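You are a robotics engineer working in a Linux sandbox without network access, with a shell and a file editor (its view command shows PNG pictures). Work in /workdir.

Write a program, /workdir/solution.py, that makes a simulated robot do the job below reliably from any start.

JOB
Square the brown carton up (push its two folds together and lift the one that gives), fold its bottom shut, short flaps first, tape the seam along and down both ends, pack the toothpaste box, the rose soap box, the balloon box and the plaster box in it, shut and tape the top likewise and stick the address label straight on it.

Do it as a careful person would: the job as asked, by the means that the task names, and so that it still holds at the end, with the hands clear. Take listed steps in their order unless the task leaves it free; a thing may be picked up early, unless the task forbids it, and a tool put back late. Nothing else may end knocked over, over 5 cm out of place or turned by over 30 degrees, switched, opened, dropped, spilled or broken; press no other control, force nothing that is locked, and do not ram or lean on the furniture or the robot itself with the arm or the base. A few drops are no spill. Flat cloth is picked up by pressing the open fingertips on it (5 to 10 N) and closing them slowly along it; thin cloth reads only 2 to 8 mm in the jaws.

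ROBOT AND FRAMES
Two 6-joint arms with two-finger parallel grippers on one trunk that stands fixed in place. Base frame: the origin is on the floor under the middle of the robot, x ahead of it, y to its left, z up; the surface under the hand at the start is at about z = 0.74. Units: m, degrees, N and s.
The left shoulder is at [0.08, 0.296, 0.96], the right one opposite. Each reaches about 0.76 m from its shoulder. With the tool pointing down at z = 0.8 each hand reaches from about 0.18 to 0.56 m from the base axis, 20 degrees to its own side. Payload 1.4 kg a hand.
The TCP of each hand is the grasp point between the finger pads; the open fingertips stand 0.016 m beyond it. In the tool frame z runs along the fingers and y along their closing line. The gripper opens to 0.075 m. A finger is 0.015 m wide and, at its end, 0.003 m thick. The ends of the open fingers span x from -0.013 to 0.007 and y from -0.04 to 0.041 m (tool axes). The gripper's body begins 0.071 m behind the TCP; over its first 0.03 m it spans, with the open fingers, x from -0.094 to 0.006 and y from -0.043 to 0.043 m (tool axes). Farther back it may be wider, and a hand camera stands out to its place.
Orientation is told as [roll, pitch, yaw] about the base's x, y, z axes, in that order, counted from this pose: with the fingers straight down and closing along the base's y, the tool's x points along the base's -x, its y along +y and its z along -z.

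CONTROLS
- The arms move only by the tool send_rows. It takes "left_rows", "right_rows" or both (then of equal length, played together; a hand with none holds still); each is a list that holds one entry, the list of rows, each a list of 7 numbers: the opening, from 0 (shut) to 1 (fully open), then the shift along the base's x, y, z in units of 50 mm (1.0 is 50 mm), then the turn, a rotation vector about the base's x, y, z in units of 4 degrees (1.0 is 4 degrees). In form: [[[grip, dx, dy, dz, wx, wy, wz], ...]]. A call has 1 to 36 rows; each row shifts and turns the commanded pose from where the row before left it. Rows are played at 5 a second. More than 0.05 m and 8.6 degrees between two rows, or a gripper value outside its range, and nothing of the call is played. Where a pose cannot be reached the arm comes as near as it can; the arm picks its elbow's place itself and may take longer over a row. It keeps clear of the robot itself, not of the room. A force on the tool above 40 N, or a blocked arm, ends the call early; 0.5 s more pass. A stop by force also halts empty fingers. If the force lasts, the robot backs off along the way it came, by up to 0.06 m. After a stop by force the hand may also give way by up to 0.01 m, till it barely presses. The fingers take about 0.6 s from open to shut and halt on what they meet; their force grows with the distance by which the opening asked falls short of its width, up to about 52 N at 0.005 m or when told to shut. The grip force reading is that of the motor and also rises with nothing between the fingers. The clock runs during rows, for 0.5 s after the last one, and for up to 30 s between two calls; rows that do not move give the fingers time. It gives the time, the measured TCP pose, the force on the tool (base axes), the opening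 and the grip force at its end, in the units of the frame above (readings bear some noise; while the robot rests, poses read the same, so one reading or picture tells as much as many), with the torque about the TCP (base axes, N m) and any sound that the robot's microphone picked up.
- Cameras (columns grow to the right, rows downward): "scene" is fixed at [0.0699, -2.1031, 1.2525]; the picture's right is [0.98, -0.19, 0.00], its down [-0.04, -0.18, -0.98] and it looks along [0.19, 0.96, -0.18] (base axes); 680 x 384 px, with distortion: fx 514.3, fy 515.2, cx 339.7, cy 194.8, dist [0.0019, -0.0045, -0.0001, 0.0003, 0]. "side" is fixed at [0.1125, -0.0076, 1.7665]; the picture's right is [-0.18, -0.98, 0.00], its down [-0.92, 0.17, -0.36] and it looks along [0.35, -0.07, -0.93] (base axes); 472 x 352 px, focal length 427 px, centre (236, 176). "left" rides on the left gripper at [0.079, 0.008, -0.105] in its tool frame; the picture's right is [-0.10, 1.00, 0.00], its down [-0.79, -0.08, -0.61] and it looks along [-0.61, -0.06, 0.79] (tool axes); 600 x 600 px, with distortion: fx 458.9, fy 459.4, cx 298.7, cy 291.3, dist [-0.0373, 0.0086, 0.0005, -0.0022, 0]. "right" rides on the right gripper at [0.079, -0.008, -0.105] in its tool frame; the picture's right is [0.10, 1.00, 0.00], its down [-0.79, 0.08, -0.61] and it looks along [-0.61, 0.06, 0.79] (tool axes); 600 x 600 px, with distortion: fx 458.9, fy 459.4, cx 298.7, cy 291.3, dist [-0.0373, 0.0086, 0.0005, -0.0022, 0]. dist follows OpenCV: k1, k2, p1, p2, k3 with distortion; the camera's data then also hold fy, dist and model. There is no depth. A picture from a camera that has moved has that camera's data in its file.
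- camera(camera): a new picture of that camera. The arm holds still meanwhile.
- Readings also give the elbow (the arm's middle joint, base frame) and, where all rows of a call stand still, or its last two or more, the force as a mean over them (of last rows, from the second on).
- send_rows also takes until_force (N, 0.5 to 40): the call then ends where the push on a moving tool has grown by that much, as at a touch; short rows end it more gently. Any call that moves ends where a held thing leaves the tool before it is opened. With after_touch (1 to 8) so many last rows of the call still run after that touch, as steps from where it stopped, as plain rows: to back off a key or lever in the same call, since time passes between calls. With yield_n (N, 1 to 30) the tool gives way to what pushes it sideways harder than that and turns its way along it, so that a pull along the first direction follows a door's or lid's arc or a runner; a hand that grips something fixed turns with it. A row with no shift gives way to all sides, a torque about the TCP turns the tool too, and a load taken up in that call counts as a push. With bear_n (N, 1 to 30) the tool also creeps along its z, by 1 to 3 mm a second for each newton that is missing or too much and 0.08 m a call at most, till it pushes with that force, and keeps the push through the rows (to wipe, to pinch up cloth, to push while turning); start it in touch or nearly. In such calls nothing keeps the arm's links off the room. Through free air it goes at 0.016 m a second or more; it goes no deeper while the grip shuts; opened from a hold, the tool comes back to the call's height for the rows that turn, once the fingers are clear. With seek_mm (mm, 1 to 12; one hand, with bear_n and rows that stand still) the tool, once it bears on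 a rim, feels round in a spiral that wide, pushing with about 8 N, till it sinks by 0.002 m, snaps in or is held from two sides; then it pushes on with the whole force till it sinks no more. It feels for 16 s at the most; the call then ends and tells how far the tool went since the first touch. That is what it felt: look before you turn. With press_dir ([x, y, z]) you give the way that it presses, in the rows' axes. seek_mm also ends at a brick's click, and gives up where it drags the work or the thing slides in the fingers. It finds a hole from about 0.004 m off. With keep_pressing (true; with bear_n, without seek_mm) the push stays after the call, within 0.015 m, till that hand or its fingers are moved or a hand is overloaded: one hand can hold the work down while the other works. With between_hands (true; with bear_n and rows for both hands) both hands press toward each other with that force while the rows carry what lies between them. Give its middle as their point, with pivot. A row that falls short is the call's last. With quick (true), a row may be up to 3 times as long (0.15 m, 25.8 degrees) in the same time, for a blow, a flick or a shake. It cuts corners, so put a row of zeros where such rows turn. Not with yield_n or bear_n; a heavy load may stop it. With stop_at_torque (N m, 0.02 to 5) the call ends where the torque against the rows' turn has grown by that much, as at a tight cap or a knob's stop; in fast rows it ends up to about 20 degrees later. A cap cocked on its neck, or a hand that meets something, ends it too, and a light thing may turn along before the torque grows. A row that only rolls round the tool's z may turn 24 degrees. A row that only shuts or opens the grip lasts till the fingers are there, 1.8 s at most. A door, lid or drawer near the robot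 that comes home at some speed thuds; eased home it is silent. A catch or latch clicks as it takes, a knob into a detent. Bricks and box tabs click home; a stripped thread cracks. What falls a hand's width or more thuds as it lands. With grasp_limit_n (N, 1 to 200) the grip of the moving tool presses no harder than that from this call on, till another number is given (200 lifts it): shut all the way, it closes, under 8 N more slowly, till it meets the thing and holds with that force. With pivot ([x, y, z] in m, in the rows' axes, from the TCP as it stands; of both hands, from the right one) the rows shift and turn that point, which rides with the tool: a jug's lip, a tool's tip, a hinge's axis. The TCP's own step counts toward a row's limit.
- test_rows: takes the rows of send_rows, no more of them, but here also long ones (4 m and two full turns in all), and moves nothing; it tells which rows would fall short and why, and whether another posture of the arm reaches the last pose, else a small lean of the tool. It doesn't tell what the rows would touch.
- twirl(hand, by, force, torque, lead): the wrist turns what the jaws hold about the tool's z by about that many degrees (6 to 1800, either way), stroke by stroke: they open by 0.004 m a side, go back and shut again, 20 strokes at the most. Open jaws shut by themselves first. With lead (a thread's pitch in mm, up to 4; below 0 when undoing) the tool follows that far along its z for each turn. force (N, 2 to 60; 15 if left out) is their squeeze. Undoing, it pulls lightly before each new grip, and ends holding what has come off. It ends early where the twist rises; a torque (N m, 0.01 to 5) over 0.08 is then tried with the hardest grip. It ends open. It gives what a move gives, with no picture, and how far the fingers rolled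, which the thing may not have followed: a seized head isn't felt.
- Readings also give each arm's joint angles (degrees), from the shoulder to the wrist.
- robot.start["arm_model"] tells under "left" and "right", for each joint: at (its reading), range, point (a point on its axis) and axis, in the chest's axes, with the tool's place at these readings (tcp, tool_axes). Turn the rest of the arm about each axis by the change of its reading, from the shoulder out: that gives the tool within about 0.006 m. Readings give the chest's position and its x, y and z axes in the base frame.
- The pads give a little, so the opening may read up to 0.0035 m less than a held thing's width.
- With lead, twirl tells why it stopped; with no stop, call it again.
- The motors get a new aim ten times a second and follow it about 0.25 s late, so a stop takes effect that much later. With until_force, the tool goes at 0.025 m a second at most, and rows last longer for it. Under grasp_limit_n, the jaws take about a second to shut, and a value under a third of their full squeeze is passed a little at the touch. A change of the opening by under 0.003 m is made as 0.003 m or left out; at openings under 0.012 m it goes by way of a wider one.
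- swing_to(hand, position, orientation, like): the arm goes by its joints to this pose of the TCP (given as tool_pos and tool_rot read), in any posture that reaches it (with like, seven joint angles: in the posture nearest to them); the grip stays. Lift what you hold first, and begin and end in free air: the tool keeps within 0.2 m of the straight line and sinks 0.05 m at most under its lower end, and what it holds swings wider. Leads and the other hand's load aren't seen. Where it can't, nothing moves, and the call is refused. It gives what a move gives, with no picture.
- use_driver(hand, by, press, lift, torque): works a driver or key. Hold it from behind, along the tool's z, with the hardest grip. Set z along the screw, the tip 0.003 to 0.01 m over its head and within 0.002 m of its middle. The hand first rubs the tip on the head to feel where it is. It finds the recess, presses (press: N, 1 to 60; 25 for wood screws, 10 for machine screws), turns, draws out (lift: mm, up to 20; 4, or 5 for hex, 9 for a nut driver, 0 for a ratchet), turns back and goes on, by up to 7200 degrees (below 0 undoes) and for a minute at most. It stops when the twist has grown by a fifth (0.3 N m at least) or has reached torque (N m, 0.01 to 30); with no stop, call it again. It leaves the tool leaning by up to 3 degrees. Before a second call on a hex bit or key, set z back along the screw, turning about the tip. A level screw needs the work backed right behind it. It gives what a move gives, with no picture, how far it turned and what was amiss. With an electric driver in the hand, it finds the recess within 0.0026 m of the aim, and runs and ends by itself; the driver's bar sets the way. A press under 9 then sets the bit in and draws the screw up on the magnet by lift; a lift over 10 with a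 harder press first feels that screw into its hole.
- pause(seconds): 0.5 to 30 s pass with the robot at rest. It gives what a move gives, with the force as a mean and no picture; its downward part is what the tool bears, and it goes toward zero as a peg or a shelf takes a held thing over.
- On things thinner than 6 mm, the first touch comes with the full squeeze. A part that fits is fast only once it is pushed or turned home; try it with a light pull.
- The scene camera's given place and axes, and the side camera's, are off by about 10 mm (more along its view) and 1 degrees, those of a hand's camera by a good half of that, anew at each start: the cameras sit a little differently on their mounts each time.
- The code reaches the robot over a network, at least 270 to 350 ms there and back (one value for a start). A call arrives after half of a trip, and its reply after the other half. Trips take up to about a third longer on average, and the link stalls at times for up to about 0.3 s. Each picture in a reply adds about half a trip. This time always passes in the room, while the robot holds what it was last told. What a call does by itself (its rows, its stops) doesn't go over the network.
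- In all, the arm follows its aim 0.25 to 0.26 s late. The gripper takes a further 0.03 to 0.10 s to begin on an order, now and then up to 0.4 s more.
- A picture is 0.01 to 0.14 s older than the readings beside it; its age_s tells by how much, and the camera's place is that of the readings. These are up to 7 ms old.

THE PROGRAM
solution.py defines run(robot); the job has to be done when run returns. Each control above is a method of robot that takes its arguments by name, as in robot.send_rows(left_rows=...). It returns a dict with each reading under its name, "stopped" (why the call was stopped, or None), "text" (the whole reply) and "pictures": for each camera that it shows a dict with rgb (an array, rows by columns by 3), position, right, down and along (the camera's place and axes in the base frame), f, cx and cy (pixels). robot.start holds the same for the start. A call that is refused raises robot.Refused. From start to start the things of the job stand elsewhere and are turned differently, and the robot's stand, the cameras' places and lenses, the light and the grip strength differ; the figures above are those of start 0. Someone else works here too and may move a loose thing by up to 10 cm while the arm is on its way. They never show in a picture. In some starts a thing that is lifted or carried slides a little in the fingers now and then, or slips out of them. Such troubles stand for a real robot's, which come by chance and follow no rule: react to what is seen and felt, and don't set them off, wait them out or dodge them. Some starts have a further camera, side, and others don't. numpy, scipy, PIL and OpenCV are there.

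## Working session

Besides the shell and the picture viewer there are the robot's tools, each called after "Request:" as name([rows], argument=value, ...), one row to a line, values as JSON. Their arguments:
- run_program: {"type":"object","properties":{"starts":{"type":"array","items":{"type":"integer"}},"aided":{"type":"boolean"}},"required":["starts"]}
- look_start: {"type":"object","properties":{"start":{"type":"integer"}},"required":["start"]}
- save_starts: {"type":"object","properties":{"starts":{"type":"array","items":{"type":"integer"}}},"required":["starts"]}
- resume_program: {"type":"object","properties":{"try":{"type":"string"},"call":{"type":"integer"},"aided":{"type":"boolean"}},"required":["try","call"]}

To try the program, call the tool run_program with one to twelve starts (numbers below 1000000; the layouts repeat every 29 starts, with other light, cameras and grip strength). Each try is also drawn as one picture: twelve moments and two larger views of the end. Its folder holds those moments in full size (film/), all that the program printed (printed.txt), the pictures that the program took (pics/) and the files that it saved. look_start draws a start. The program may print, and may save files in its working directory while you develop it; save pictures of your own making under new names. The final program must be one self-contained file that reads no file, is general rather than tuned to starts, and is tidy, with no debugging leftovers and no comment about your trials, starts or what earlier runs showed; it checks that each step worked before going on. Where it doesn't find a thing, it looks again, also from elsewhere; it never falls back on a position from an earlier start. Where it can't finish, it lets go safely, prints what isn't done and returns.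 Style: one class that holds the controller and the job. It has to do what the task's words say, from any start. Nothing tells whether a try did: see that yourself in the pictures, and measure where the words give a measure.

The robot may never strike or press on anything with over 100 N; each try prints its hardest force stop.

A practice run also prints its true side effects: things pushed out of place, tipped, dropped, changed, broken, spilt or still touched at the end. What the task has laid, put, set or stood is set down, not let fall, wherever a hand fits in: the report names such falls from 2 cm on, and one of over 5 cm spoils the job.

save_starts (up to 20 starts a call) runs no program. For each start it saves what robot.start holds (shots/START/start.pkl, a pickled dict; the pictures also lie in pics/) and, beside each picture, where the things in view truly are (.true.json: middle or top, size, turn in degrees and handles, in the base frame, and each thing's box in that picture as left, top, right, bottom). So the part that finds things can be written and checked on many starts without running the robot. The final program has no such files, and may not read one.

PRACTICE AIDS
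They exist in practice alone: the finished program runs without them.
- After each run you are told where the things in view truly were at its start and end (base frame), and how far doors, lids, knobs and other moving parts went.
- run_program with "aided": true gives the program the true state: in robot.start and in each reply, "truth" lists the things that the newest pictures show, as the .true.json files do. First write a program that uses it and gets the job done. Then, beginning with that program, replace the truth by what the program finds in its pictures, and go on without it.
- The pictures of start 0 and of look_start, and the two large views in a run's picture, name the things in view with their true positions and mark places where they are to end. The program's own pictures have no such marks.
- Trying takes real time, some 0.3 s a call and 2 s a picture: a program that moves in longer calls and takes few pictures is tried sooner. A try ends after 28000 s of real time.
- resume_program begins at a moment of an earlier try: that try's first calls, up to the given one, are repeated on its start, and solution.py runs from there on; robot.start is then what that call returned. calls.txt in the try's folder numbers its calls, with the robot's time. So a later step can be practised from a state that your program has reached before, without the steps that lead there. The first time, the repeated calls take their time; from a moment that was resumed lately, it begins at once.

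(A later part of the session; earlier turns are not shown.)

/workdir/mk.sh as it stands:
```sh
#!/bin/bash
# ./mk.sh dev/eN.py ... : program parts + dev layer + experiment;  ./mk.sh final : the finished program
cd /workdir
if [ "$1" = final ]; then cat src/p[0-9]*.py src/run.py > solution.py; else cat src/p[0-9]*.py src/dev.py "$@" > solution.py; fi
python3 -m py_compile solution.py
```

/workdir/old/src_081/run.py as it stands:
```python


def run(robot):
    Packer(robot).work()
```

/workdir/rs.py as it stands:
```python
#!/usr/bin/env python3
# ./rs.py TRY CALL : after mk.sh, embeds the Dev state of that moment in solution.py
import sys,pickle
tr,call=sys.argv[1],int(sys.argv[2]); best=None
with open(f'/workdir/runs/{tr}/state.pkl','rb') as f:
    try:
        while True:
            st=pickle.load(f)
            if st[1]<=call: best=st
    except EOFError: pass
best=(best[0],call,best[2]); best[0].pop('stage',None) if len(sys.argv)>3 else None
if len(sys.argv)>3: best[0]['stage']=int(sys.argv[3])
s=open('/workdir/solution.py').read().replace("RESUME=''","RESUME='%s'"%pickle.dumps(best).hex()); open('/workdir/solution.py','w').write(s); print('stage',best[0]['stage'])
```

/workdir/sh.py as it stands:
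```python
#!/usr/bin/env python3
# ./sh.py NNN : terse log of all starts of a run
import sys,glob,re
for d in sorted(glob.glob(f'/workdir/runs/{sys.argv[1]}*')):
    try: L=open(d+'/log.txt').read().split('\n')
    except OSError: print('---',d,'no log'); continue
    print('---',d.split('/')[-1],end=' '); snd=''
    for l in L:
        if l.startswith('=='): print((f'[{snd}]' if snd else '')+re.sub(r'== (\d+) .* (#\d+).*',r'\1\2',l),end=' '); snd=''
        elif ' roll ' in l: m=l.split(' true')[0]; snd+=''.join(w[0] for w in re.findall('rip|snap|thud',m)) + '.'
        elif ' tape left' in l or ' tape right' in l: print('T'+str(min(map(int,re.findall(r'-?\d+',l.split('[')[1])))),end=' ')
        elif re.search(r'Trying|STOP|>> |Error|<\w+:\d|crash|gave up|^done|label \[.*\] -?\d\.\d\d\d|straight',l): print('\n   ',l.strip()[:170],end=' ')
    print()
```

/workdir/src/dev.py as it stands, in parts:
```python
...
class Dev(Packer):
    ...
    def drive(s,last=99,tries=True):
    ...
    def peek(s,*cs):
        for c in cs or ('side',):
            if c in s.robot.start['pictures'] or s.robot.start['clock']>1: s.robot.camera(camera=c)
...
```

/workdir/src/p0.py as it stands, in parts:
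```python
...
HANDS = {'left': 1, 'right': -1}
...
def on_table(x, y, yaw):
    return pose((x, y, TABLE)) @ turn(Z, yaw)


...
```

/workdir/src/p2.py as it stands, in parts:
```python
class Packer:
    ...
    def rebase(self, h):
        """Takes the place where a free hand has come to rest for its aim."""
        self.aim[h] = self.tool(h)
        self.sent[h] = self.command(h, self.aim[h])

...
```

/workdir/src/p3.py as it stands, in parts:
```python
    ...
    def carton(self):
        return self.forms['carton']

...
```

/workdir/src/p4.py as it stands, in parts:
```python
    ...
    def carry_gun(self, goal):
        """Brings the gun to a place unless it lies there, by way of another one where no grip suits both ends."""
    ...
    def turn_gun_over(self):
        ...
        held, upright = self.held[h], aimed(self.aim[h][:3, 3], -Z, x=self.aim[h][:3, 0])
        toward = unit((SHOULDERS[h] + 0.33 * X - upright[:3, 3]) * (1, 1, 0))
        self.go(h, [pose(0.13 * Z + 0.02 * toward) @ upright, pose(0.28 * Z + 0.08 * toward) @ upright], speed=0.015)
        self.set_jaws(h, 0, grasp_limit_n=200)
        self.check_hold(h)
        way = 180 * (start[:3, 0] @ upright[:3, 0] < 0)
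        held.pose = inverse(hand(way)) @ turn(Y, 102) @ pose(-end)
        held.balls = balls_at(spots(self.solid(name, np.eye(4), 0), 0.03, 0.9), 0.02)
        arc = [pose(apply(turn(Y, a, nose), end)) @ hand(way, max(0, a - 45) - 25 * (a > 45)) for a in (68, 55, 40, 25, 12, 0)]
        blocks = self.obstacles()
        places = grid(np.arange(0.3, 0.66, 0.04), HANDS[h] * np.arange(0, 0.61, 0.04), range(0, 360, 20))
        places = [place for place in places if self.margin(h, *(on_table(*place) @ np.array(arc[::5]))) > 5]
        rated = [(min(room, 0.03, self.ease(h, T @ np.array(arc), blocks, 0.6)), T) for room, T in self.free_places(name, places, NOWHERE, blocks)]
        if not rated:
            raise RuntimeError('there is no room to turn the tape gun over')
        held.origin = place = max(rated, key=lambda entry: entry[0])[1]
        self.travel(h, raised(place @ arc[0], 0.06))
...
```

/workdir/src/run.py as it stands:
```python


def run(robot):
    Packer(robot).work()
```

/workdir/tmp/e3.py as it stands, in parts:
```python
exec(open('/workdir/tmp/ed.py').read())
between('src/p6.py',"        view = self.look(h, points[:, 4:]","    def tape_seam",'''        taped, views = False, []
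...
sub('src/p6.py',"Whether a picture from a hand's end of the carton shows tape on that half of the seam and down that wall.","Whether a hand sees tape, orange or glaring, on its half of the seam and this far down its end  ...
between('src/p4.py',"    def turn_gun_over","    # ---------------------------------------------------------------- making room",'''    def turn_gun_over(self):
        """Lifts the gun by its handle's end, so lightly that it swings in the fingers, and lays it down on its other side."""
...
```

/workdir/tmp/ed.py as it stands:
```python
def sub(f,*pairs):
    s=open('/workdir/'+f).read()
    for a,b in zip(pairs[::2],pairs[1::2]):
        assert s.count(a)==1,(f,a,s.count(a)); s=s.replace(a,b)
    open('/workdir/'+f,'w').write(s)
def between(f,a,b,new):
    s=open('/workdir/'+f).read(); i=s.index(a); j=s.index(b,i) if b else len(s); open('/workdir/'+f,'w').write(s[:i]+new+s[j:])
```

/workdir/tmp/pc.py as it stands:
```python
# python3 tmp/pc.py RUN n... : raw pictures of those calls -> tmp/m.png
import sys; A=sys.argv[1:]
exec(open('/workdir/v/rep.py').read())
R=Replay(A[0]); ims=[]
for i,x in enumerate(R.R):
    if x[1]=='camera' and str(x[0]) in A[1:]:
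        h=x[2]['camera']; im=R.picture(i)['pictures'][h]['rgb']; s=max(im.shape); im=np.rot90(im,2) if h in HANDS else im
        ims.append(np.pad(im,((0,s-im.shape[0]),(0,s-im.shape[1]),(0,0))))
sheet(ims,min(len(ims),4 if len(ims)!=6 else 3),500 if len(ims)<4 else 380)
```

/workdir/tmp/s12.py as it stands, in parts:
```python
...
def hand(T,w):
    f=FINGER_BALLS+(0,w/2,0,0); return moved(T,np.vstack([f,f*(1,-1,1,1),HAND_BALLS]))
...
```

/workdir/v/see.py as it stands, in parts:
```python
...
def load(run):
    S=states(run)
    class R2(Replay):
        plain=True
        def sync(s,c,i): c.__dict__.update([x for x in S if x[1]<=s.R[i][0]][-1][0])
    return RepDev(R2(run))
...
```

```bash
cd /workdir && cat src/p6.py
```

```text
    # ---------------------------------------------------------------- shutting and taping

    def fold_flaps(self):
        """Folds the upper flaps in. The right hand bridges both short ones till the far flap leans over them."""
        self.see_carton()
        if self.carton.upper[2] < 30:
            self.shift(self.bench, seen=True)
        K, leaning = self.carton_frame(), self.carton.upper[0]

        def short(h, angle, push=4, lean=None, lift=0.0):
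            tip, _, normal = self.flap(2 - HANDS[h], angle, np.interp(angle, (-25, 0, 90), (0.065, 0.06, 0.052)), 0.005)
            out, lean = HANDS[h] * Y, lean or np.interp(angle, (0, 60, 90, 135), (45, 42, 36, 28))
            T = tip_at(tip + (0.03, 0, lift), 0.3 * X - sin(lean) * out - cos(lean) * Z, x=out)
            return self.pushing(h, K, T, -normal * np.interp(angle, (-5, 10), (0, push)))

        def bridge(y, z):
            return K @ pose((-0.008, y, 0.049 + z)) @ turn(Y, -10) @ tip_at((0, 0, 0), sin(37) * Y - cos(37) * Z, x=Y)

        def pinch(angle, push=0, back=0.0):
            tip, along, _ = self.flap(0, angle, 0.055)
            T = tip_at(tip + 0.086 * Y, -cos(62) * along - sin(62) * Y, x=Y) @ pose(-back * Z)
            return self.pushing('left', K, T, -push * (Z + 0.3 * X))

        def near(angle, y, radius=0.07, push=None, lift=0.0):
            tip, _, normal = self.flap(2, angle, radius, 0.004)
            push = np.interp(angle, (-5, 10, 90), (0, 0.3, 0.42)) / radius if push is None else push
            return self.pushing('right', K, tip_at(tip + (0, y, lift), 0.3 * X + sin(33) * Y - cos(33) * Z, x=Y), -push * normal)

        def far(angle, roll, width, push=7.5, back=0, radius=0.06, y=0.086):
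            (tip, _, normal), (_, up, side) = self.flap(0, angle, radius, 0.003), self.flap(0, roll, 0)
            T = tip_at(tip + y * Y - width / 2 * side, -cos(58) * up - sin(58) * Y, x=Y)
            return self.pushing('left', K, T, -push * normal - back * X), width / JAW

        def fold_three():
            self.bring(**{h: (short(h, -25, lift=0.06), 0) for h in HANDS})
            self.confirm('carton', *HANDS)
            self.move(**{h: [short(h, a) for a in (-20, 0, 20, 40, 60, 80, 100, 115, 130)] for h in HANDS}, speed=0.012, spin=5)
            self.wait(5)
            self.note('at', 'shorts', 'flap')
            self.move([short('left', 115, 2), short('left', 102, 2, 50)],
                      [short('right', *at) for at in ((115, 2), (102, 1), (75, 0), (45, 0))]
                      + [pose(K[:3, :3] @ (0, -0.03, 0.07)) @ short('right', 45, 0)], speed=0.012)
            self.carton.upper[1::2] = 102, 78
            self.travel('right', bridge(-0.04, 0.13))
            self.move(right=[bridge(0.03, 0.09), bridge(0.046, 0.06)])
            self.move(right=[bridge(0.046, 0.03), bridge(0.052, -0.012)], speed=0.01)
            self.note('at', 'bridge', 'flap')
            self.move([pose(K[:3, :3] @ (0, y, z)) @ short('left', 95, 0, 50) for y, z in ((0, 0.004), (0.025, 0.02), (0.08, 0.065))]
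                      + [(pinch(leaning, back=0.07), 0.65), pinch(leaning)], speed=0.02)
            if not self.grip('left', 0.0035, 20):
                raise RuntimeError('the far flap was missed')
            self.move([pinch(max(a, leaning), push) for a, push in ((0, 6), (15, 8), (32, 7), (47, 7))], speed=0.008, spin=4)
            self.note('at', 'lean', 'flap')
            self.move(right=[bridge(0.035, 0.02), bridge(-0.03, 0.115), near(-22, 0, lift=0.05), near(-22, 0.04), near(-3, 0.05)], speed=0.02)
            self.move([far(49, 42, 0.012), far(53, 20, 0.025), far(58, 5, 0.032)], near(5, 0.06), speed=0.008, spin=4)
            self.move(3 * [far(58, 5, 0.032, back=1)] + [far(58, 5, 0.032)],
                      [near(20, 0.06), near(35, 0.06), near(50, 0.05), near(65, 0.03, 0.065), near(78, 0.01, 0.06), near(90, -0.01, 0.055, 10)],
                      speed=0.008)

        if self.carton.upper[2] < 30:
            fold_three()
            self.move(right=near(90, -0.01, 0.055, 24), speed=0.008)
        else:
            behind = lambda angle, push=0, y=0.06: far(angle, 0, 0, push, radius=0.07, y=y)
            self.bring(left=behind(leaning - 25, y=0.16), right=(near(30, -0.02, lift=0.05), 0))
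            self.confirm('carton', *HANDS)
            self.move(right=[near(35, -0.02), near(55, -0.02, 0.065), near(78, -0.02, 0.06), near(90, -0.02, 0.055, 24)], speed=0.01)
            self.move([behind(leaning - 25), *(behind(a, 6) for a in np.linspace(leaning, 62, 4))], speed=0.01)
            self.move(far(62, 0, 0.03))
        self.note('at', 'near', 'flap')
        self.move([far(68, 0, 0.045, radius=0.068), far(80, 0, 0.056, radius=0.066), far(90, 0, 0.056, 16)], speed=0.008, spin=4)
        self.note('at', 'far', 'flap')
        tips = [self.over_top(self.fingertip(h)) for h in HANDS]
        shut = tips[0][0] < 0.016 and max(tip[2] for tip in tips) < 0.012
        self.move(right=[near(90, -0.01, 0.055, 0), near(90, -0.08, 0.055, 0, 0.08)])
        self.move([self.straddle(0.1, 0.02, lean=55), self.straddle(0.1, 0.09, lean=45)], speed=0.015)
        self.carton.upper[:] = 53 if shut else 25, 87, 53, 87
        self.see_carton()
        if self.carton.upper[::2].min() < 38:
            raise RuntimeError('the flaps do not shut')

    def over_top(self, point):
        """Where a point lies, counted from the middle of the shut carton's top."""
        return apply(inverse(self.carton_frame()), point) - TOP * Z

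    @staticmethod
    def astride(y, z, lean, toward):
        """A hand over the seam, in the carton's frame, leaning toward a bearing."""
        back = level(toward)
        return tip_at((0, y, TOP + z), -cos(lean) * Z - sin(lean) * back, x=back)

    def straddle(self, y, z, push=0, lean=40, swing=0, roll=0, width=0.07):
        """The left hand's goal with one open finger on each long flap."""
        T = self.astride(y, z, lean, 90 + swing) @ turn(Z, roll)
        return self.pushing('left', self.carton_frame(), T, -push * Z), width / JAW

    def gun_hand(self, y, z, pitch, push=0 * Z, trim=0 * Z):
        """The right hand's aim for the gun's roller to be over or beside the seam, with the gun pitched back from upright."""
        seat = self.held['right'].pose
        gun = aimed(trim + (0, y, TOP + z), -X, x=-sin(pitch) * Y - cos(pitch) * Z) @ pose(-ROLLER)
        return self.pushing('right', self.carton_frame(), gun @ inverse(seat), push, apply(seat, ROLLER))

    def sight_gun(self, points, **angles):
        """Finds the carton and the gun in one picture of these points on the carton, so that the errors of the arms cancel."""
        band = block(pose((0.094, -0.045, 0.029)) @ turn(Z, -10), (0.118, 0.02, 0.05))
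        tape, views = [('orange', np.array([band, *disc(np.eye(4), 0.0533, 0.051, ROLL)]))], []
        for _ in range(4):
            views.append(self.look('left', apply(self.carton_frame(), points + TOP * Z), views, **angles))
            self.check_hold('right')
            bare = without(views[-1], self.solid('tape gun', self.tool('right') @ self.held['right'].pose))
            agreeing, T, _ = self.refine([bare], 'carton', self.places['carton'], self.carton)
            if agreeing and close_to(T, self.places['carton'], 0.03, 6) and self.gauge('right', views[-1], tape):
                self.places['carton'] = T
                return
        raise RuntimeError('the carton is not to be seen at the tape gun')

    def cross_arms(self):
        """Chooses the gun's pitch on the left wall and the left hand's hold on the top that keep the arms apart."""
        def arm(h, aims, opening=None):
            true = [self.bulk(h, self.reachable(h, T), opening) for T in aims]
            read = [moved(inverse(self.bases[h]), self.body(h, self.joints(h, self.bases[h] @ self.command(h, T)), opening)) for T in aims]
            return SimpleNamespace(room=min(0.055, 0.03 + self.margin(h, *aims) / 400), true=np.vstack(true), read=np.vstack(read))

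        def room(pair):
            gun, hold = guns[pair[0]], holds[pair[1]]
            return min(gun.room, hold.room, gap(gun.true, hold.true), gap(gun.read, hold.read) - 0.003)
        guns = {pitch: arm('right', [self.gun_hand(0.15, -0.017, pitch), self.gun_hand(0.16, -0.058, pitch - 10)]) for pitch in (78, 82, 86)}
        holds = {(y, *way): arm('left', [self.straddle(y, z, push, *way)[0] for z, push in ((0.04, 0), (0, 25))], 0.5)
                 for y, *way in grid((0, 0.025, 0.05), (30, 40, 50), (15, 30, 45, 60), (0, -20))}
        best = max(itertools.product(guns, holds), key=room)
        self.note('cross', best, room(best))
        return best

    def lay_strip(self):
        """Lays tape up the right wall, along the seam and down the left wall."""
        trim, (pitch, (y, *way)) = np.zeros(3), self.cross_arms()

        def roll(*legs, push=0 * Z, speed=0.007, bearing_on=None):
            self.move(right=[self.gun_hand(*leg, push * (k or len(legs) == 1), trim) for k, leg in enumerate(legs)], speed=speed, spin=5)
            self.check_hold('right')
            miss = self.over_top(apply(self.tool('right') @ self.held['right'].pose, ROLLER)) - (0, *legs[-1][:2])
            trim[0] -= 0.7 * miss[0]
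            if bearing_on:
                trim[bearing_on] = np.clip(miss[bearing_on], -0.025, 0.025)
            self.note('roll', legs[-1], miss)
            return miss

        self.travel('right', self.gun_hand(-0.19, 0.04, -3))
        self.sight_gun(np.vstack([grid((-0.09, 0, 0.09), (-0.12, -0.06, 0), [0]), grid([0], (-0.28, -0.2), (0.05, 0.12, 0.19))]),
                       slope=(25, 55), toward=(-115, -65))
        self.travel('left', *self.straddle(-0.03, 0.09))
        self.move([self.straddle(-0.03, 0.05)])
        self.move([self.straddle(-0.03, 0.035, 6), self.straddle(-0.03, 0, 15), self.straddle(-0.03, 0, 22)], speed=0.008)
        if self.over_top(self.fingertip('left'))[2] > 0.012:
            raise RuntimeError('the flaps do not lie flat')
        self.carton.upper[:] = 90
        roll((-0.17, 0.02, -3), (-0.16, -0.05, -3), speed=0.02)
        roll(*2 * [(-WALL, -0.05, -3)], push=7 * Y, bearing_on=1)
        roll((-WALL, -0.006, -3), push=7 * Y)
        roll((-0.14, -0.004, -3), (-0.13, 0.03, 0), (-0.112, 0.028, 3))
        roll(*2 * [(-0.112, 0.012, 3)], push=-8 * Z, bearing_on=2)
        roll((-0.07, 0.012, 3), push=Y - 9 * Z)
        roll((-0.07, 0.012, 3), push=-15 * Z)
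        self.move([self.straddle(-0.03, 0), self.straddle(0.02, 0.03), self.straddle(0.2, 0.06, lean=50)], speed=0.02)
        self.retire('left')
        for along, back, push in ((-0.035, 20, 14), (0, 40, 10), (0.045, 55, 8), (0.09, 68, 8)):
            roll((along, 0.012, back), push=Y - push * Z, bearing_on=2)
        roll((0.145, 0.012, 68), push=Y - 7 * Z)
        roll((0.15, -0.012, pitch))
        self.sight_gun(grid((-0.09, 0, 0.09), (0.05, 0.12, 0.28), (0, 0.07)), slope=(50, 90))
        self.travel('left', *self.straddle(y, 0.04, 0, *way, 0.038))
        self.move([self.straddle(y, z, push, *way, 0.038) for z, push in ((0.02, 0), (0, 5), (0, 25))], speed=0.012)
        trim[1:] = 0
        for depth in (0.017, 0.023, 0.029):
            for along in (0.148, 0.142):
                trim[1:] -= 0.7 * roll((along, -depth, pitch))[1:]
            if roll(*2 * [(WALL, -depth, pitch)], push=-7 * Y)[2] < 0.012:
                break
            roll((0.16, -depth, pitch))
        trim[2] -= 0.7 * roll((WALL, -0.036, pitch - 4), push=-7 * Y)[2]
        roll((WALL, -0.06, pitch - 10), push=-7 * Y)
        roll((0.16, -0.05, pitch - 10))
        self.move([self.straddle(y, z, 0, *way, 0.038) for z in (0, 0.04)])
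        self.retire('left')
        roll((0.19, 0, 60), (0.19, 0.1, 45), speed=0.03)

    def tape_shows(self, h, depth):
        """Whether a hand sees tape, orange or glaring, on its half of the seam and this far down its end of the carton."""
        K, side = self.carton_frame(), HANDS[h]
        line = [(0, side * y, TOP) for y in np.arange(0.01, 0.12, 0.02)] + [(0, side * 0.1235, TOP - z) for z in (0.016, 0.034, depth)]
        points = apply(K, np.array(line)[:, None] + np.outer((-0.012, -0.008, 0.008, 0.012, -0.05, -0.042, 0.042, 0.05), X))
        taped, views = False, []
        for _ in range(2):
            views.append(view := self.look(h, points[:, 4:].reshape(-1, 3), views, (35, 55), bearing(-side * K[:, 1]) + np.array([-40, 40])))
            colours = np.log(sample(view.rgb, project(view, apply(inverse(view.camera), points))) + 4)
            contrast = np.median(colours[:, :4] - colours[:, 4:], 1)
            taped |= np.maximum(contrast @ (2, 0, -1), length(contrast)) > 0.25
            self.note('tape', h, np.maximum(contrast @ (2, 0, -1), length(contrast)))
            if taped.all():
                return True
        return False

    def tape_seam(self):
        for strips in range(3):
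            self.carry_gun(self.parking)
            self.see_carton()
            if self.carton.upper.min() > 80 and all(self.tape_shows(h, 0.054 if strips == 1 else 0.034) for h in HANDS):
                return
            if strips < 2:
                self.shift(self.taping, 0.02, 4.5, seen=True)
                self.take('tape gun', lambda: self.grips('tape gun', ['right'])[1])
                self.lay_strip()
                self.put('right', self.parking)
        raise RuntimeError('the tape does not take')
```

```bash
cd /workdir && cat > tmp/e4.py <<'E'
exec(open('tmp/ed.py').read())
sub('src/p4.py',"hand(way, max(0, a - 45) - 25 * (a > 45))","hand(way, -0.45 * a)")
E
python3 tmp/e4.py; (python3 v/job.py 10 2>&1 | cut -c1-200 | head -30) & (python3 v/job.py 4 2>&1 | cut -c1-200 | head -30) ; wait; ./sh.py 080 | grep -n -i -A12 "start26" | cut -c1-150 | head -30
```

```text
The label does not lie straight on the carton.
10
[55, 55]
near 0.30 cpu 83 calls 436 pics 82 t 664
  stand it on en: l-reach -4 stand_up:1290
  tape the botto: l-carton -3 lay_strip:1482<tape_seam:1541; l-reach -6 lay_strip:1481<tape_seam:1541
  pack the ballo: l-reach -5 put:993<put:40
  tape the top: l-carton -2 lay_strip:1482<tape_seam:1541
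The label does not lie straight on the carton.
4
[55, 55]
near 0.25 cpu 91 calls 450 pics 83 t 679
  stand it on en: l-reach -4 stand_up:1290
  tape the botto: l-carton -3 lay_strip:1482<tape_seam:1541; l-reach -6 lay_strip:1481<tape_seam:1541
  pack the ballo: l-reach -5 put:993<put:40
  tape the top: l-carton -2 lay_strip:1482<tape_seam:1541
55:--- 080_start26 0#0 1#28 2#70 3#123 4#136 5#168 
56-    Trying to tape the bottom: the tape gun has slipped out. 
57-    check_hold:932<roll:1361<lay_strip:1373<tape_seam:1420<guarded:1691 #187 
58-    STOP #190 stopped in row 1 (right hand): the held thing left the tool; the commanded pose is now the measured one 
59-    Trying to tape the bottom: stopped in row 1 (right hand): the held thing left the tool; the commanded pose is now the measured one. 
60-    Trying to tape the bottom: the carton is not to be seen. 
61-    find:805<see_carton:1076<see_carton:1681<tape_seam:1411<guarded:1691 #204 T-142 
62-    Trying to tape the bottom: the tape gun is not to be seen. 
63-    find:805<take_gun:979<tape_seam:1416<guarded:1691<<lambda>:1699 #239 T-206 
64-    Trying to tape the bottom: the tape gun is not to be seen. 
65-    find:805<take_gun:979<tape_seam:1416<guarded:1691<<lambda>:1699 #265 
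66-    gave up: tape the bottom 
67---- 080_start6 0#0 
```

```bash
cd /workdir && cat > dev/g1.py <<'E'
def run(robot):
    s=Dev(robot)
    s.forms['carton']=vars(s)['carton']; s.fallen={'tape gun'}
    for h in HANDS: s.rebase(h)
    s.steps=lambda: [('x',lambda: s.carry_gun(s.parking))]
    s.stage=0
    s.drive(tries=False)
    s.peek('side','scene')
E
./mk.sh dev/g1.py; ./rs.py 080_start26 204 5; sed -n '195,210p' runs/080_start26/calls.txt | cut -c1-100; python3 tmp/pc.py 080_start26 203 204 205 206 2>&1 | tail -2
```

```text
stage 5
195 478.8 s camera
196 488.4 s send_rows
197 488.7 s camera
198 504.8 s send_rows
199 505.1 s camera
200 530.0 s send_rows
201 534.4 s send_rows
202 534.8 s camera
203 553.7 s send_rows
204 554.0 s camera
205 570.5 s camera
206 571.0 s camera
207 572.4 s send_rows
208 574.0 s send_rows
209 575.9 s send_rows
210 581.6 s send_rows
```

Request:
resume_program(try="080_start26", call=204, aided=true)

```text
start 26: the program ran to its end; ended at 556 s after 4 calls; force stops 0; side effects: none; picture: runs/083_start26/film.png
truly, at the start (base frame, m): brown carton middle [0.52, -0.018, 0.742], turned -97.0 degrees; toothpaste box middle [0.38, 0.24, 0.756], turned -87.0 degrees; brown carton inside top [0.476, -0.012, 0.828], turned -97.0 degrees; rose soap box middle [0.459, 0.203, 0.755], turned 80.0 degrees; balloon box middle [0.52, 0.356, 0.758], turned 16.0 degrees; plaster box middle [0.385, -0.37, 0.753], turned -93.0 degrees; address label middle [0.585, 0.24, 0.815], turned -90.0 degrees; brown carton back bottom flap middle [0.406, -0.175, 0.752], turned to 0.0 degrees (shut 90.0, open 0.0); brown carton front bottom flap middle [0.427, -0.006, 0.742], turned to 0.0 degrees (shut 90.0, open 0.0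); brown carton left bottom flap middle [0.435, 0.028, 0.749], turned to 0.0 degrees (shut 90.0, open 0.0); brown carton right bottom flap middle [0.406, -0.21, 0.745], turned to -0.0 degrees (shut 90.0, open 0.0); brown carton back wall middle [0.499, -0.186, 0.752], turned to 178.0 degrees (shut 90.0, open 0.0); brown carton left wall middle [0.524, 0.017, 0.749], turned to 2.0 degrees (shut 90.0, open 0.0); brown carton right wall middle [0.495, -0.221, 0.745], turned to 2.0 degrees (shut 90.0, open 0.0); brown carton back top flap middle [0.592, -0.198, 0.752], turned to 0.0 degrees (shut 90.0, open 0.0); brown carton front top flap middle [0.613, -0.029, 0.742], turned to 0.0 degrees (shut 90.0, open 0.0)
truly, at the end (base frame, m): brown carton middle [0.354, -0.12, 0.876], turned -68.0 degrees; toothpaste box middle [0.352, 0.323, 0.756], turned 90.0 degrees; brown carton inside top [0.434, -0.088, 0.921], turned -68.0 degrees; rose soap box middle [0.428, 0.422, 0.755], turned -61.0 degrees; balloon box middle [0.52, 0.356, 0.758], turned 16.0 degrees; plaster box middle [0.385, -0.37, 0.753], turned -93.0 degrees; address label middle [0.585, 0.24, 0.815], turned -90.0 degrees; blue tape gun middle [0.485, -0.589, 0.767], turned 127.0 degrees; brown carton right wall middle [0.479, -0.198, 0.876], turned to 92.1 degrees (shut 90.0, open 0.0); label feeder middle [0.611, 0.24, 0.777], turned -90.0 degrees; brown carton right top flap middle [0.478, -0.198, 0.787], turned to 0.0 degrees (shut 90.0, open 0.0); brown carton right bottom flap middle [0.461, -0.159, 0.924], turned to 88.9 degrees (shut 90.0, open 0.0); brown carton front bottom flap middle [0.386, -0.108, 0.953], turned to 53.0 degrees (shut 90.0, open 0.0); brown carton front top flap middle [0.354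, -0.12, 0.783], turned to 0.5 degrees (shut 90.0, open 0.0); brown carton left wall middle [0.388, 0.028, 0.876], turned to 92.1 degrees (shut 90.0, open 0.0); brown carton left top flap middle [0.388, 0.028, 0.787], turned to 0.0 degrees (shut 90.0, open 0.0)
truly, parts that move: brown carton back bottom flap turns from 90 (shut) to 0 (open) degrees: 0 at the start, -7.4 to 90.3 on the way, 52.6 at the end; brown carton front bottom flap turns from 90 (shut) to 0 (open) degrees: 0 at the start, 0 to 90.3 on the way, 53 at the end; brown carton left bottom flap turns from 90 (shut) to 0 (open) degrees: 0 at the start, 0 to 130 on the way, 88.9 at the end; brown carton right bottom flap turns from 90 (shut) to 0 (open) degrees: -0 at the start, -0.1 to 129.7 on the way, 88.9 at the end; brown carton back wall turns from 90 (shut) to 0 (open) degrees: 178 at the start, 45 to 178 on the way, 87.9 at the end; brown carton left wall turns from 90 (shut) to 0 (open) degrees: 2 at the start, 2 to 135 on the way, 92.1 at the end; brown carton right wall turns from 90 (shut) to 0 (open) degrees: 2 at the start, 2 to 135 on the way, 92.1 at the end; brown carton back top flap turns from 90 (shut) to 0 (open) degrees: 0 at the start, -2.6 to 0.6 on the way, -0.6 at the end
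crash in x #204
```

```bash
cd /workdir && cat runs/083_start26/log.txt | tail -12 | cut -c1-160
```

```text
Traceback (most recent call last):
  File "solution.py", line 1838, in drive
    what,act=steps[s.stage]; s.save(); print(f"== {s.stage} {what} #{s.robot.n} t{s.reading['clock']:.0f}")
                             ~~~~~~^^
  File "solution.py", line 1776, in save
    with open('state.pkl','ab') as f: pickle.dump(({k:v for k,v in s.__dict__.items() if k not in ('robot','reading','views')},s.robot.n,s.robot.truth),f)
                                      ~~~~~~~~~~~^^^^^^^^^^^^^^^^^^^^^^^^^^^^^^^^^^^^^^^^^^^^^^^^^^^^^^^^^^^^^^^^^^^^^^^^^^^^^^^^^^^^^^^^^^^^^^^^^^^^^^^^^
AttributeError: Can't get local object 'run.<locals>.<lambda>'
crash in x #204
```

```bash
cd /workdir && cat > dev/g1.py <<'E'
class D2(Dev):
    def steps(s): return [('x',lambda: s.carry_gun(s.parking))]
def run(robot):
    s=D2(robot)
    s.forms['carton']=vars(s)['carton']; s.fallen={'tape gun'}
    for h in HANDS: s.rebase(h)
    s.stage=0
    s.drive(tries=False)
    s.peek('side','scene')
E
./mk.sh dev/g1.py; ./rs.py 080_start26 204 5
```

```text
stage 5
```

Request:
resume_program(try="080_start26", call=204, aided=true)

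```text
start 26: the program ran to its end; ended at 593 s after 15 calls; force stops 0; side effects: none; picture: runs/084_start26/film.png
truly, at the start (base frame, m): brown carton middle [0.52, -0.018, 0.742], turned -97.0 degrees; toothpaste box middle [0.38, 0.24, 0.756], turned -87.0 degrees; brown carton inside top [0.476, -0.012, 0.828], turned -97.0 degrees; rose soap box middle [0.459, 0.203, 0.755], turned 80.0 degrees; balloon box middle [0.52, 0.356, 0.758], turned 16.0 degrees; plaster box middle [0.385, -0.37, 0.753], turned -93.0 degrees; address label middle [0.585, 0.24, 0.815], turned -90.0 degrees; brown carton back bottom flap middle [0.406, -0.175, 0.752], turned to 0.0 degrees (shut 90.0, open 0.0); brown carton front bottom flap middle [0.427, -0.006, 0.742], turned to 0.0 degrees (shut 90.0, open 0.0); brown carton left bottom flap middle [0.435, 0.028, 0.749], turned to 0.0 degrees (shut 90.0, open 0.0); brown carton right bottom flap middle [0.406, -0.21, 0.745], turned to -0.0 degrees (shut 90.0, open 0.0); brown carton back wall middle [0.499, -0.186, 0.752], turned to 178.0 degrees (shut 90.0, open 0.0); brown carton left wall middle [0.524, 0.017, 0.749], turned to 2.0 degrees (shut 90.0, open 0.0); brown carton right wall middle [0.495, -0.221, 0.745], turned to 2.0 degrees (shut 90.0, open 0.0); brown carton back top flap middle [0.592, -0.198, 0.752], turned to 0.0 degrees (shut 90.0, open 0.0); brown carton front top flap middle [0.613, -0.029, 0.742], turned to 0.0 degrees (shut 90.0, open 0.0)
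truly, at the end (base frame, m): brown carton middle [0.354, -0.12, 0.876], turned -68.0 degrees; toothpaste box middle [0.352, 0.323, 0.756], turned 90.0 degrees; brown carton inside top [0.434, -0.088, 0.921], turned -68.0 degrees; rose soap box middle [0.428, 0.422, 0.755], turned -61.0 degrees; balloon box middle [0.52, 0.356, 0.758], turned 16.0 degrees; plaster box middle [0.385, -0.37, 0.753], turned -93.0 degrees; address label middle [0.585, 0.24, 0.815], turned -90.0 degrees; brown carton front bottom flap middle [0.386, -0.108, 0.953], turned to 53.0 degrees (shut 90.0, open 0.0); brown carton right bottom flap middle [0.461, -0.159, 0.924], turned to 88.9 degrees (shut 90.0, open 0.0); brown carton right wall middle [0.479, -0.198, 0.876], turned to 92.1 degrees (shut 90.0, open 0.0); brown carton front top flap middle [0.354, -0.12, 0.783], turned to 0.5 degrees (shut 90.0, open 0.0); brown carton left bottom flap middle [0.406, -0.011, 0.924], turned to 88.9 degrees (shut 90.0, open 0.0); brown carton back bottom flap middle [0.481, -0.063, 0.953], turned to 52.6 degrees (shut 90.0, open 0.0); brown carton right top flap middle [0.478, -0.198, 0.787], turned to 0.0 degrees (shut 90.0, open 0.0); brown carton left wall middle [0.388, 0.028, 0.876], turned to 92.1 degrees (shut 90.0, open 0.0); brown carton back wall middle [0.513, -0.05, 0.876], turned to 87.9 degrees (shut 90.0, open 0.0)
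truly, parts that move: brown carton back bottom flap turns from 90 (shut) to 0 (open) degrees: 0 at the start, 0 to 52.6 on the way, 52.6 at the end; brown carton front bottom flap turns from 90 (shut) to 0 (open) degrees: 0 at the start, 0 to 53 on the way, 53 at the end; brown carton left bottom flap turns from 90 (shut) to 0 (open) degrees: 0 at the start, 0 to 88.9 on the way, 88.9 at the end; brown carton right bottom flap turns from 90 (shut) to 0 (open) degrees: -0 at the start, -0 to 88.9 on the way, 88.9 at the end; brown carton back wall turns from 90 (shut) to 0 (open) degrees: 178 at the start, 87.9 to 178 on the way, 87.9 at the end; brown carton left wall turns from 90 (shut) to 0 (open) degrees: 2 at the start, 2 to 92.1 on the way, 92.1 at the end; brown carton right wall turns from 90 (shut) to 0 (open) degrees: 2 at the start, 2 to 92.1 on the way, 92.1 at the end; brown carton back top flap turns from 90 (shut) to 0 (open) degrees: 0 at the start, 0 to 0 on the way, 0 at the end
crash in x #215
```

```bash
cd /workdir && cat runs/084_start26/log.txt | tail -32 | cut -c1-160
```

```text
    self.stow(name, sorted(self.grips(name), key=lambda grip: -self.pick_ease(name, grip, goal))[:2])
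    ~~~~~~~~~^^^^^^^^^^^^^^^^^^^^^^^^^^^^^^^^^^^^^^^^^^^^^^^^^^^^^^^^^^^^^^^^^^^^^^^^^^^^^^^^^^^^^^^^
  File "solution.py", line 1017, in stow
    self.put(self.take(name, plan), chosen.place)
             ~~~~~~~~~^^^^^^^^^^^^
  File "solution.py", line 951, in take
    h, H, opening = plan()
                    ~~~~^^
  File "solution.py", line 1014, in plan
    raise RuntimeError(f'there is no way to set the {name} aside')
RuntimeError: there is no way to set the tape gun aside

During handling of the above exception, another exception occurred:

Traceback (most recent call last):
  File "solution.py", line 1839, in drive
    if not s.attempt(what,lambda: guarded(act)): end='gave up: '+what; break
           ~~~~~~~~~^^^^^^^^^^^^^^^^^^^^^^^^^^^
  File "solution.py", line 1722, in attempt
    if self.succeeds(what, action):
       ~~~~~~~~~~~~~^^^^^^^^^^^^^^
  File "solution.py", line 1713, in succeeds
    action()
    ~~~~~~^^
  File "solution.py", line 1839, in <lambda>
    if not s.attempt(what,lambda: guarded(act)): end='gave up: '+what; break
                                  ~~~~~~~^^^^^
  File "solution.py", line 1834, in guarded
    if not tries: raise ValueError(str(e))
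                  ^^^^^^^^^^^^^^^^^^^^^^^^
ValueError: there is no way to set the tape gun aside
crash in x #215
```

```bash
cd /workdir && head -22 runs/084_start26/log.txt | cut -c1-160; grep camera runs/084_start26/calls.txt | tail -8; ls runs/084_start26/pics | tail
```

```text
== 0 x #204 t554
Traceback (most recent call last):
  File "solution.py", line 1831, in guarded
    try: act()
         ~~~^^
  File "solution.py", line 1858, in <lambda>
    def steps(s): return [('x',lambda: s.carry_gun(s.parking))]
                                       ~~~~~~~~~~~^^^^^^^^^^^
  File "solution.py", line 1033, in carry_gun
    self.stow(name, sorted(self.grips(name), key=lambda grip: -self.pick_ease(name, grip, goal))[:2])
    ~~~~~~~~~^^^^^^^^^^^^^^^^^^^^^^^^^^^^^^^^^^^^^^^^^^^^^^^^^^^^^^^^^^^^^^^^^^^^^^^^^^^^^^^^^^^^^^^^
  File "solution.py", line 1017, in stow
    self.put(self.take(name, plan), chosen.place)
             ~~~~~~~~~^^^^^^^^^^^^
  File "solution.py", line 951, in take
    h, H, opening = plan()
                    ~~~~^^
  File "solution.py", line 1014, in plan
    raise RuntimeError(f'there is no way to set the {name} aside')
RuntimeError: there is no way to set the tape gun aside

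During handling of the above exception, another exception occurred:
208 559.9 s camera
210 565.1 s camera
212 570.1 s camera
215 585.4 s camera
216 591.5 s camera
217 592.0 s camera
218 592.5 s camera
219 593.0 s camera
259_right.json
259_right.png
260_side.json
260_side.png
261_scene.json
261_scene.png
262_side.json
262_side.png
263_scene.json
263_scene.png
```

```bash
cd /workdir && python3 v/see.py 084_start26 208 210 212 215 2>&1 | tail -3; python3 - <<'E'
import pickle,numpy as np
f=open('runs/084_start26/state.pkl','rb')
try:
    while True: st=pickle.load(f)
except EOFError: pass
s=st[0]; T=s['places']['tape gun']; print(T[:3,3],np.degrees(np.arctan2(T[1,0],T[0,0])),s['forms']['tape gun'],s['fallen'],vars(s['table']))
T=s['parking']; print(T[:3,3],np.degrees(np.arctan2(T[1,0],T[0,0])))
E
cat v/see.py | head -50
```

```text
# python3 v/see.py RUN n... : hand pictures of those calls, with the belief drawn in and the colour classes
exec(open('/workdir/v/rep.py').read())
def load(run):
    S=states(run)
    class R2(Replay):
        plain=True
        def sync(s,c,i): c.__dict__.update([x for x in S if x[1]<=s.R[i][0]][-1][0])
    return RepDev(R2(run))
if __name__=='__main__':
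    c=load(sys.argv[1]); ims=[]; ns=[int(a) for a in sys.argv[2:] if a.isdigit()]; cl='c' in sys.argv
    for i,x in enumerate(c.robot.R):
        if x[1]=='camera' and x[0] in ns:
            if x[2]['camera'] in HANDS:
                v=c.view(i); items=[c.solid(n) for n in c.places]+[c.solid(k.name,c.tool(h)@k.pose) for h,k in c.held.items() if k and k.name!='label']
                ims+=[draw(v,items)]+[classes(v)]*cl
            else:
                im=c.robot.picture(i)['pictures'][x[2]['camera']]['rgb']; s=max(im.shape); ims.append(np.pad(im,((0,s-im.shape[0]),(0,s-im.shape[1]),(0,0))))
    sheet(ims,min(len(ims),4 if len(ims)!=6 else 3),500 if len(ims)<4 else 380)Traceback (most recent call last):
  File "<stdin>", line 6, in <module>
KeyError: 'tape gun'
```

View /workdir/tmp/m.png

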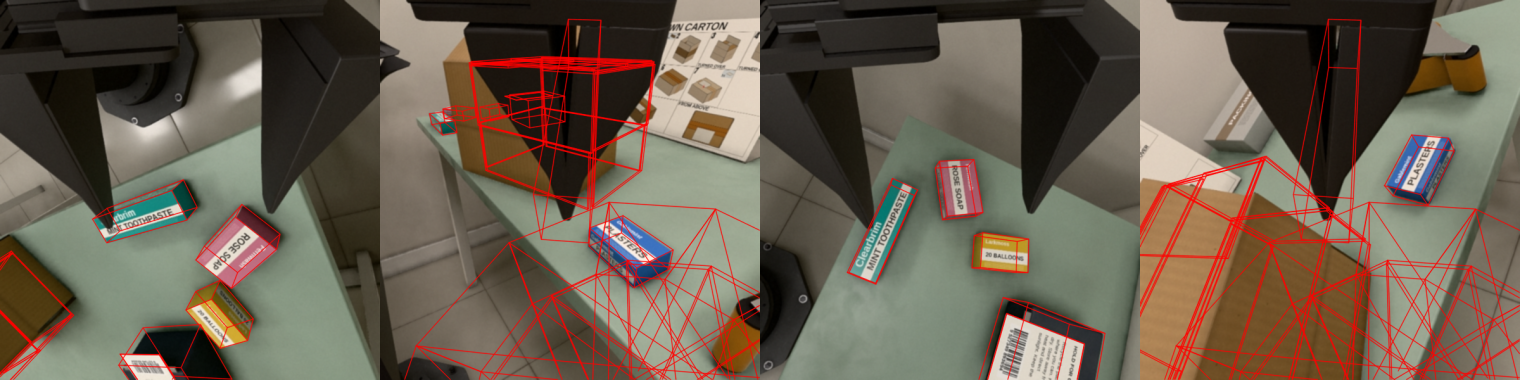

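```bash
cd /workdir && cat > dev/g1.py <<'E'
class D2(Dev):
    def steps(s): return [('x',lambda: s.carry_gun(s.parking))]
def run(robot):
    s=D2(robot)
    s.forms['carton']=vars(s)['carton']; s.fallen={'tape gun'}
    s.held['right']=None; s.places['carton']=on_table(.434,-.088,22); s.places['tape gun']=on_table(.45,-.45,90)
    s.carton.upper[:]=53,87,53,87
    for h in HANDS: s.rebase(h)
    s.stage=0
    s.drive(tries=False)
    s.peek('side','scene')
E
./mk.sh dev/g1.py; ./rs.py 080_start26 204 5
```

```text
stage 5
```

Request:
resume_program(try="080_start26", call=204, aided=true)

```text
start 26: the program ran to its end; ended at 575 s after 9 calls; force stops 0; side effects: none; picture: runs/085_start26/film.png
truly, at the start (base frame, m): brown carton middle [0.52, -0.018, 0.742], turned -97.0 degrees; toothpaste box middle [0.38, 0.24, 0.756], turned -87.0 degrees; brown carton inside top [0.476, -0.012, 0.828], turned -97.0 degrees; rose soap box middle [0.459, 0.203, 0.755], turned 80.0 degrees; balloon box middle [0.52, 0.356, 0.758], turned 16.0 degrees; plaster box middle [0.385, -0.37, 0.753], turned -93.0 degrees; address label middle [0.585, 0.24, 0.815], turned -90.0 degrees; brown carton back bottom flap middle [0.406, -0.175, 0.752], turned to 0.0 degrees (shut 90.0, open 0.0); brown carton front bottom flap middle [0.427, -0.006, 0.742], turned to 0.0 degrees (shut 90.0, open 0.0); brown carton left bottom flap middle [0.435, 0.028, 0.749], turned to 0.0 degrees (shut 90.0, open 0.0); brown carton right bottom flap middle [0.406, -0.21, 0.745], turned to -0.0 degrees (shut 90.0, open 0.0); brown carton back wall middle [0.499, -0.186, 0.752], turned to 178.0 degrees (shut 90.0, open 0.0); brown carton left wall middle [0.524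, 0.017, 0.749], turned to 2.0 degrees (shut 90.0, open 0.0); brown carton right wall middle [0.495, -0.221, 0.745], turned to 2.0 degrees (shut 90.0, open 0.0); brown carton back top flap middle [0.592, -0.198, 0.752], turned to 0.0 degrees (shut 90.0, open 0.0); brown carton front top flap middle [0.613, -0.029, 0.742], turned to 0.0 degrees (shut 90.0, open 0.0)
truly, at the end (base frame, m): brown carton middle [0.354, -0.12, 0.876], turned -68.0 degrees; toothpaste box middle [0.352, 0.323, 0.756], turned 90.0 degrees; brown carton inside top [0.434, -0.088, 0.921], turned -68.0 degrees; rose soap box middle [0.428, 0.422, 0.755], turned -61.0 degrees; balloon box middle [0.52, 0.356, 0.758], turned 16.0 degrees; plaster box middle [0.385, -0.37, 0.753], turned -93.0 degrees; address label middle [0.585, 0.24, 0.815], turned -90.0 degrees; label feeder middle [0.611, 0.24, 0.777], turned -90.0 degrees; brown carton right bottom flap middle [0.461, -0.159, 0.924], turned to 88.9 degrees (shut 90.0, open 0.0); brown carton right wall middle [0.479, -0.198, 0.876], turned to 92.1 degrees (shut 90.0, open 0.0); brown carton front bottom flap middle [0.386, -0.108, 0.953], turned to 53.0 degrees (shut 90.0, open 0.0); blue tape gun middle [0.485, -0.589, 0.767], turned 127.0 degrees; brown carton right top flap middle [0.478, -0.198, 0.787], turned to 0.0 degrees (shut 90.0, open 0.0); brown carton left wall middle [0.388, 0.028, 0.876], turned to 92.1 degrees (shut 90.0, open 0.0); brown carton back bottom flap middle [0.481, -0.063, 0.953], turned to 52.6 degrees (shut 90.0, open 0.0); brown carton front top flap middle [0.354, -0.12, 0.783], turned to 0.5 degrees (shut 90.0, open 0.0)
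truly, parts that move: brown carton back bottom flap turns from 90 (shut) to 0 (open) degrees: 0 at the start, 0 to 52.6 on the way, 52.6 at the end; brown carton front bottom flap turns from 90 (shut) to 0 (open) degrees: 0 at the start, 0 to 53 on the way, 53 at the end; brown carton left bottom flap turns from 90 (shut) to 0 (open) degrees: 0 at the start, 0 to 88.9 on the way, 88.9 at the end; brown carton right bottom flap turns from 90 (shut) to 0 (open) degrees: -0 at the start, -0 to 88.9 on the way, 88.9 at the end; brown carton back wall turns from 90 (shut) to 0 (open) degrees: 178 at the start, 87.9 to 178 on the way, 87.9 at the end; brown carton left wall turns from 90 (shut) to 0 (open) degrees: 2 at the start, 2 to 92.1 on the way, 92.1 at the end; brown carton right wall turns from 90 (shut) to 0 (open) degrees: 2 at the start, 2 to 92.1 on the way, 92.1 at the end; brown carton back top flap turns from 90 (shut) to 0 (open) degrees: 0 at the start, 0 to 0 on the way, 0 at the end
crash in x #209
```

```bash
cd /workdir && grep -v "^    \|^  File" runs/085_start26/log.txt | cut -c1-160; grep camera runs/085_start26/calls.txt | tail -12 | tr '\n' ' '
```

```text
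== 0 x #204 t554
Traceback (most recent call last):
RuntimeError: no free way for the left hand

During handling of the above exception, another exception occurred:

Traceback (most recent call last):
ValueError: no free way for the left hand
crash in x #209
193 474.2 s camera 195 478.8 s camera 197 488.7 s camera 199 505.1 s camera 202 534.8 s camera 204 554.0 s camera 206 557.3 s camera 208 563.9 s camera 210 573.1 s camera 211 573.5 s camera 212 574.0 s camera 213 574.5 s camera 
```

```bash
cd /workdir && grep "^  File" runs/085_start26/log.txt | head -9 | cut -c1-160;  python3 v/see.py 085_start26 206 208 210 211
```

```text
  File "solution.py", line 1831, in guarded
  File "solution.py", line 1858, in <lambda>
  File "solution.py", line 1027, in carry_gun
  File "solution.py", line 1043, in turn_gun_over
  File "solution.py", line 953, in take
  File "solution.py", line 634, in bring
  File "solution.py", line 615, in travel
  File "solution.py", line 1839, in drive
  File "solution.py", line 1722, in attempt
```

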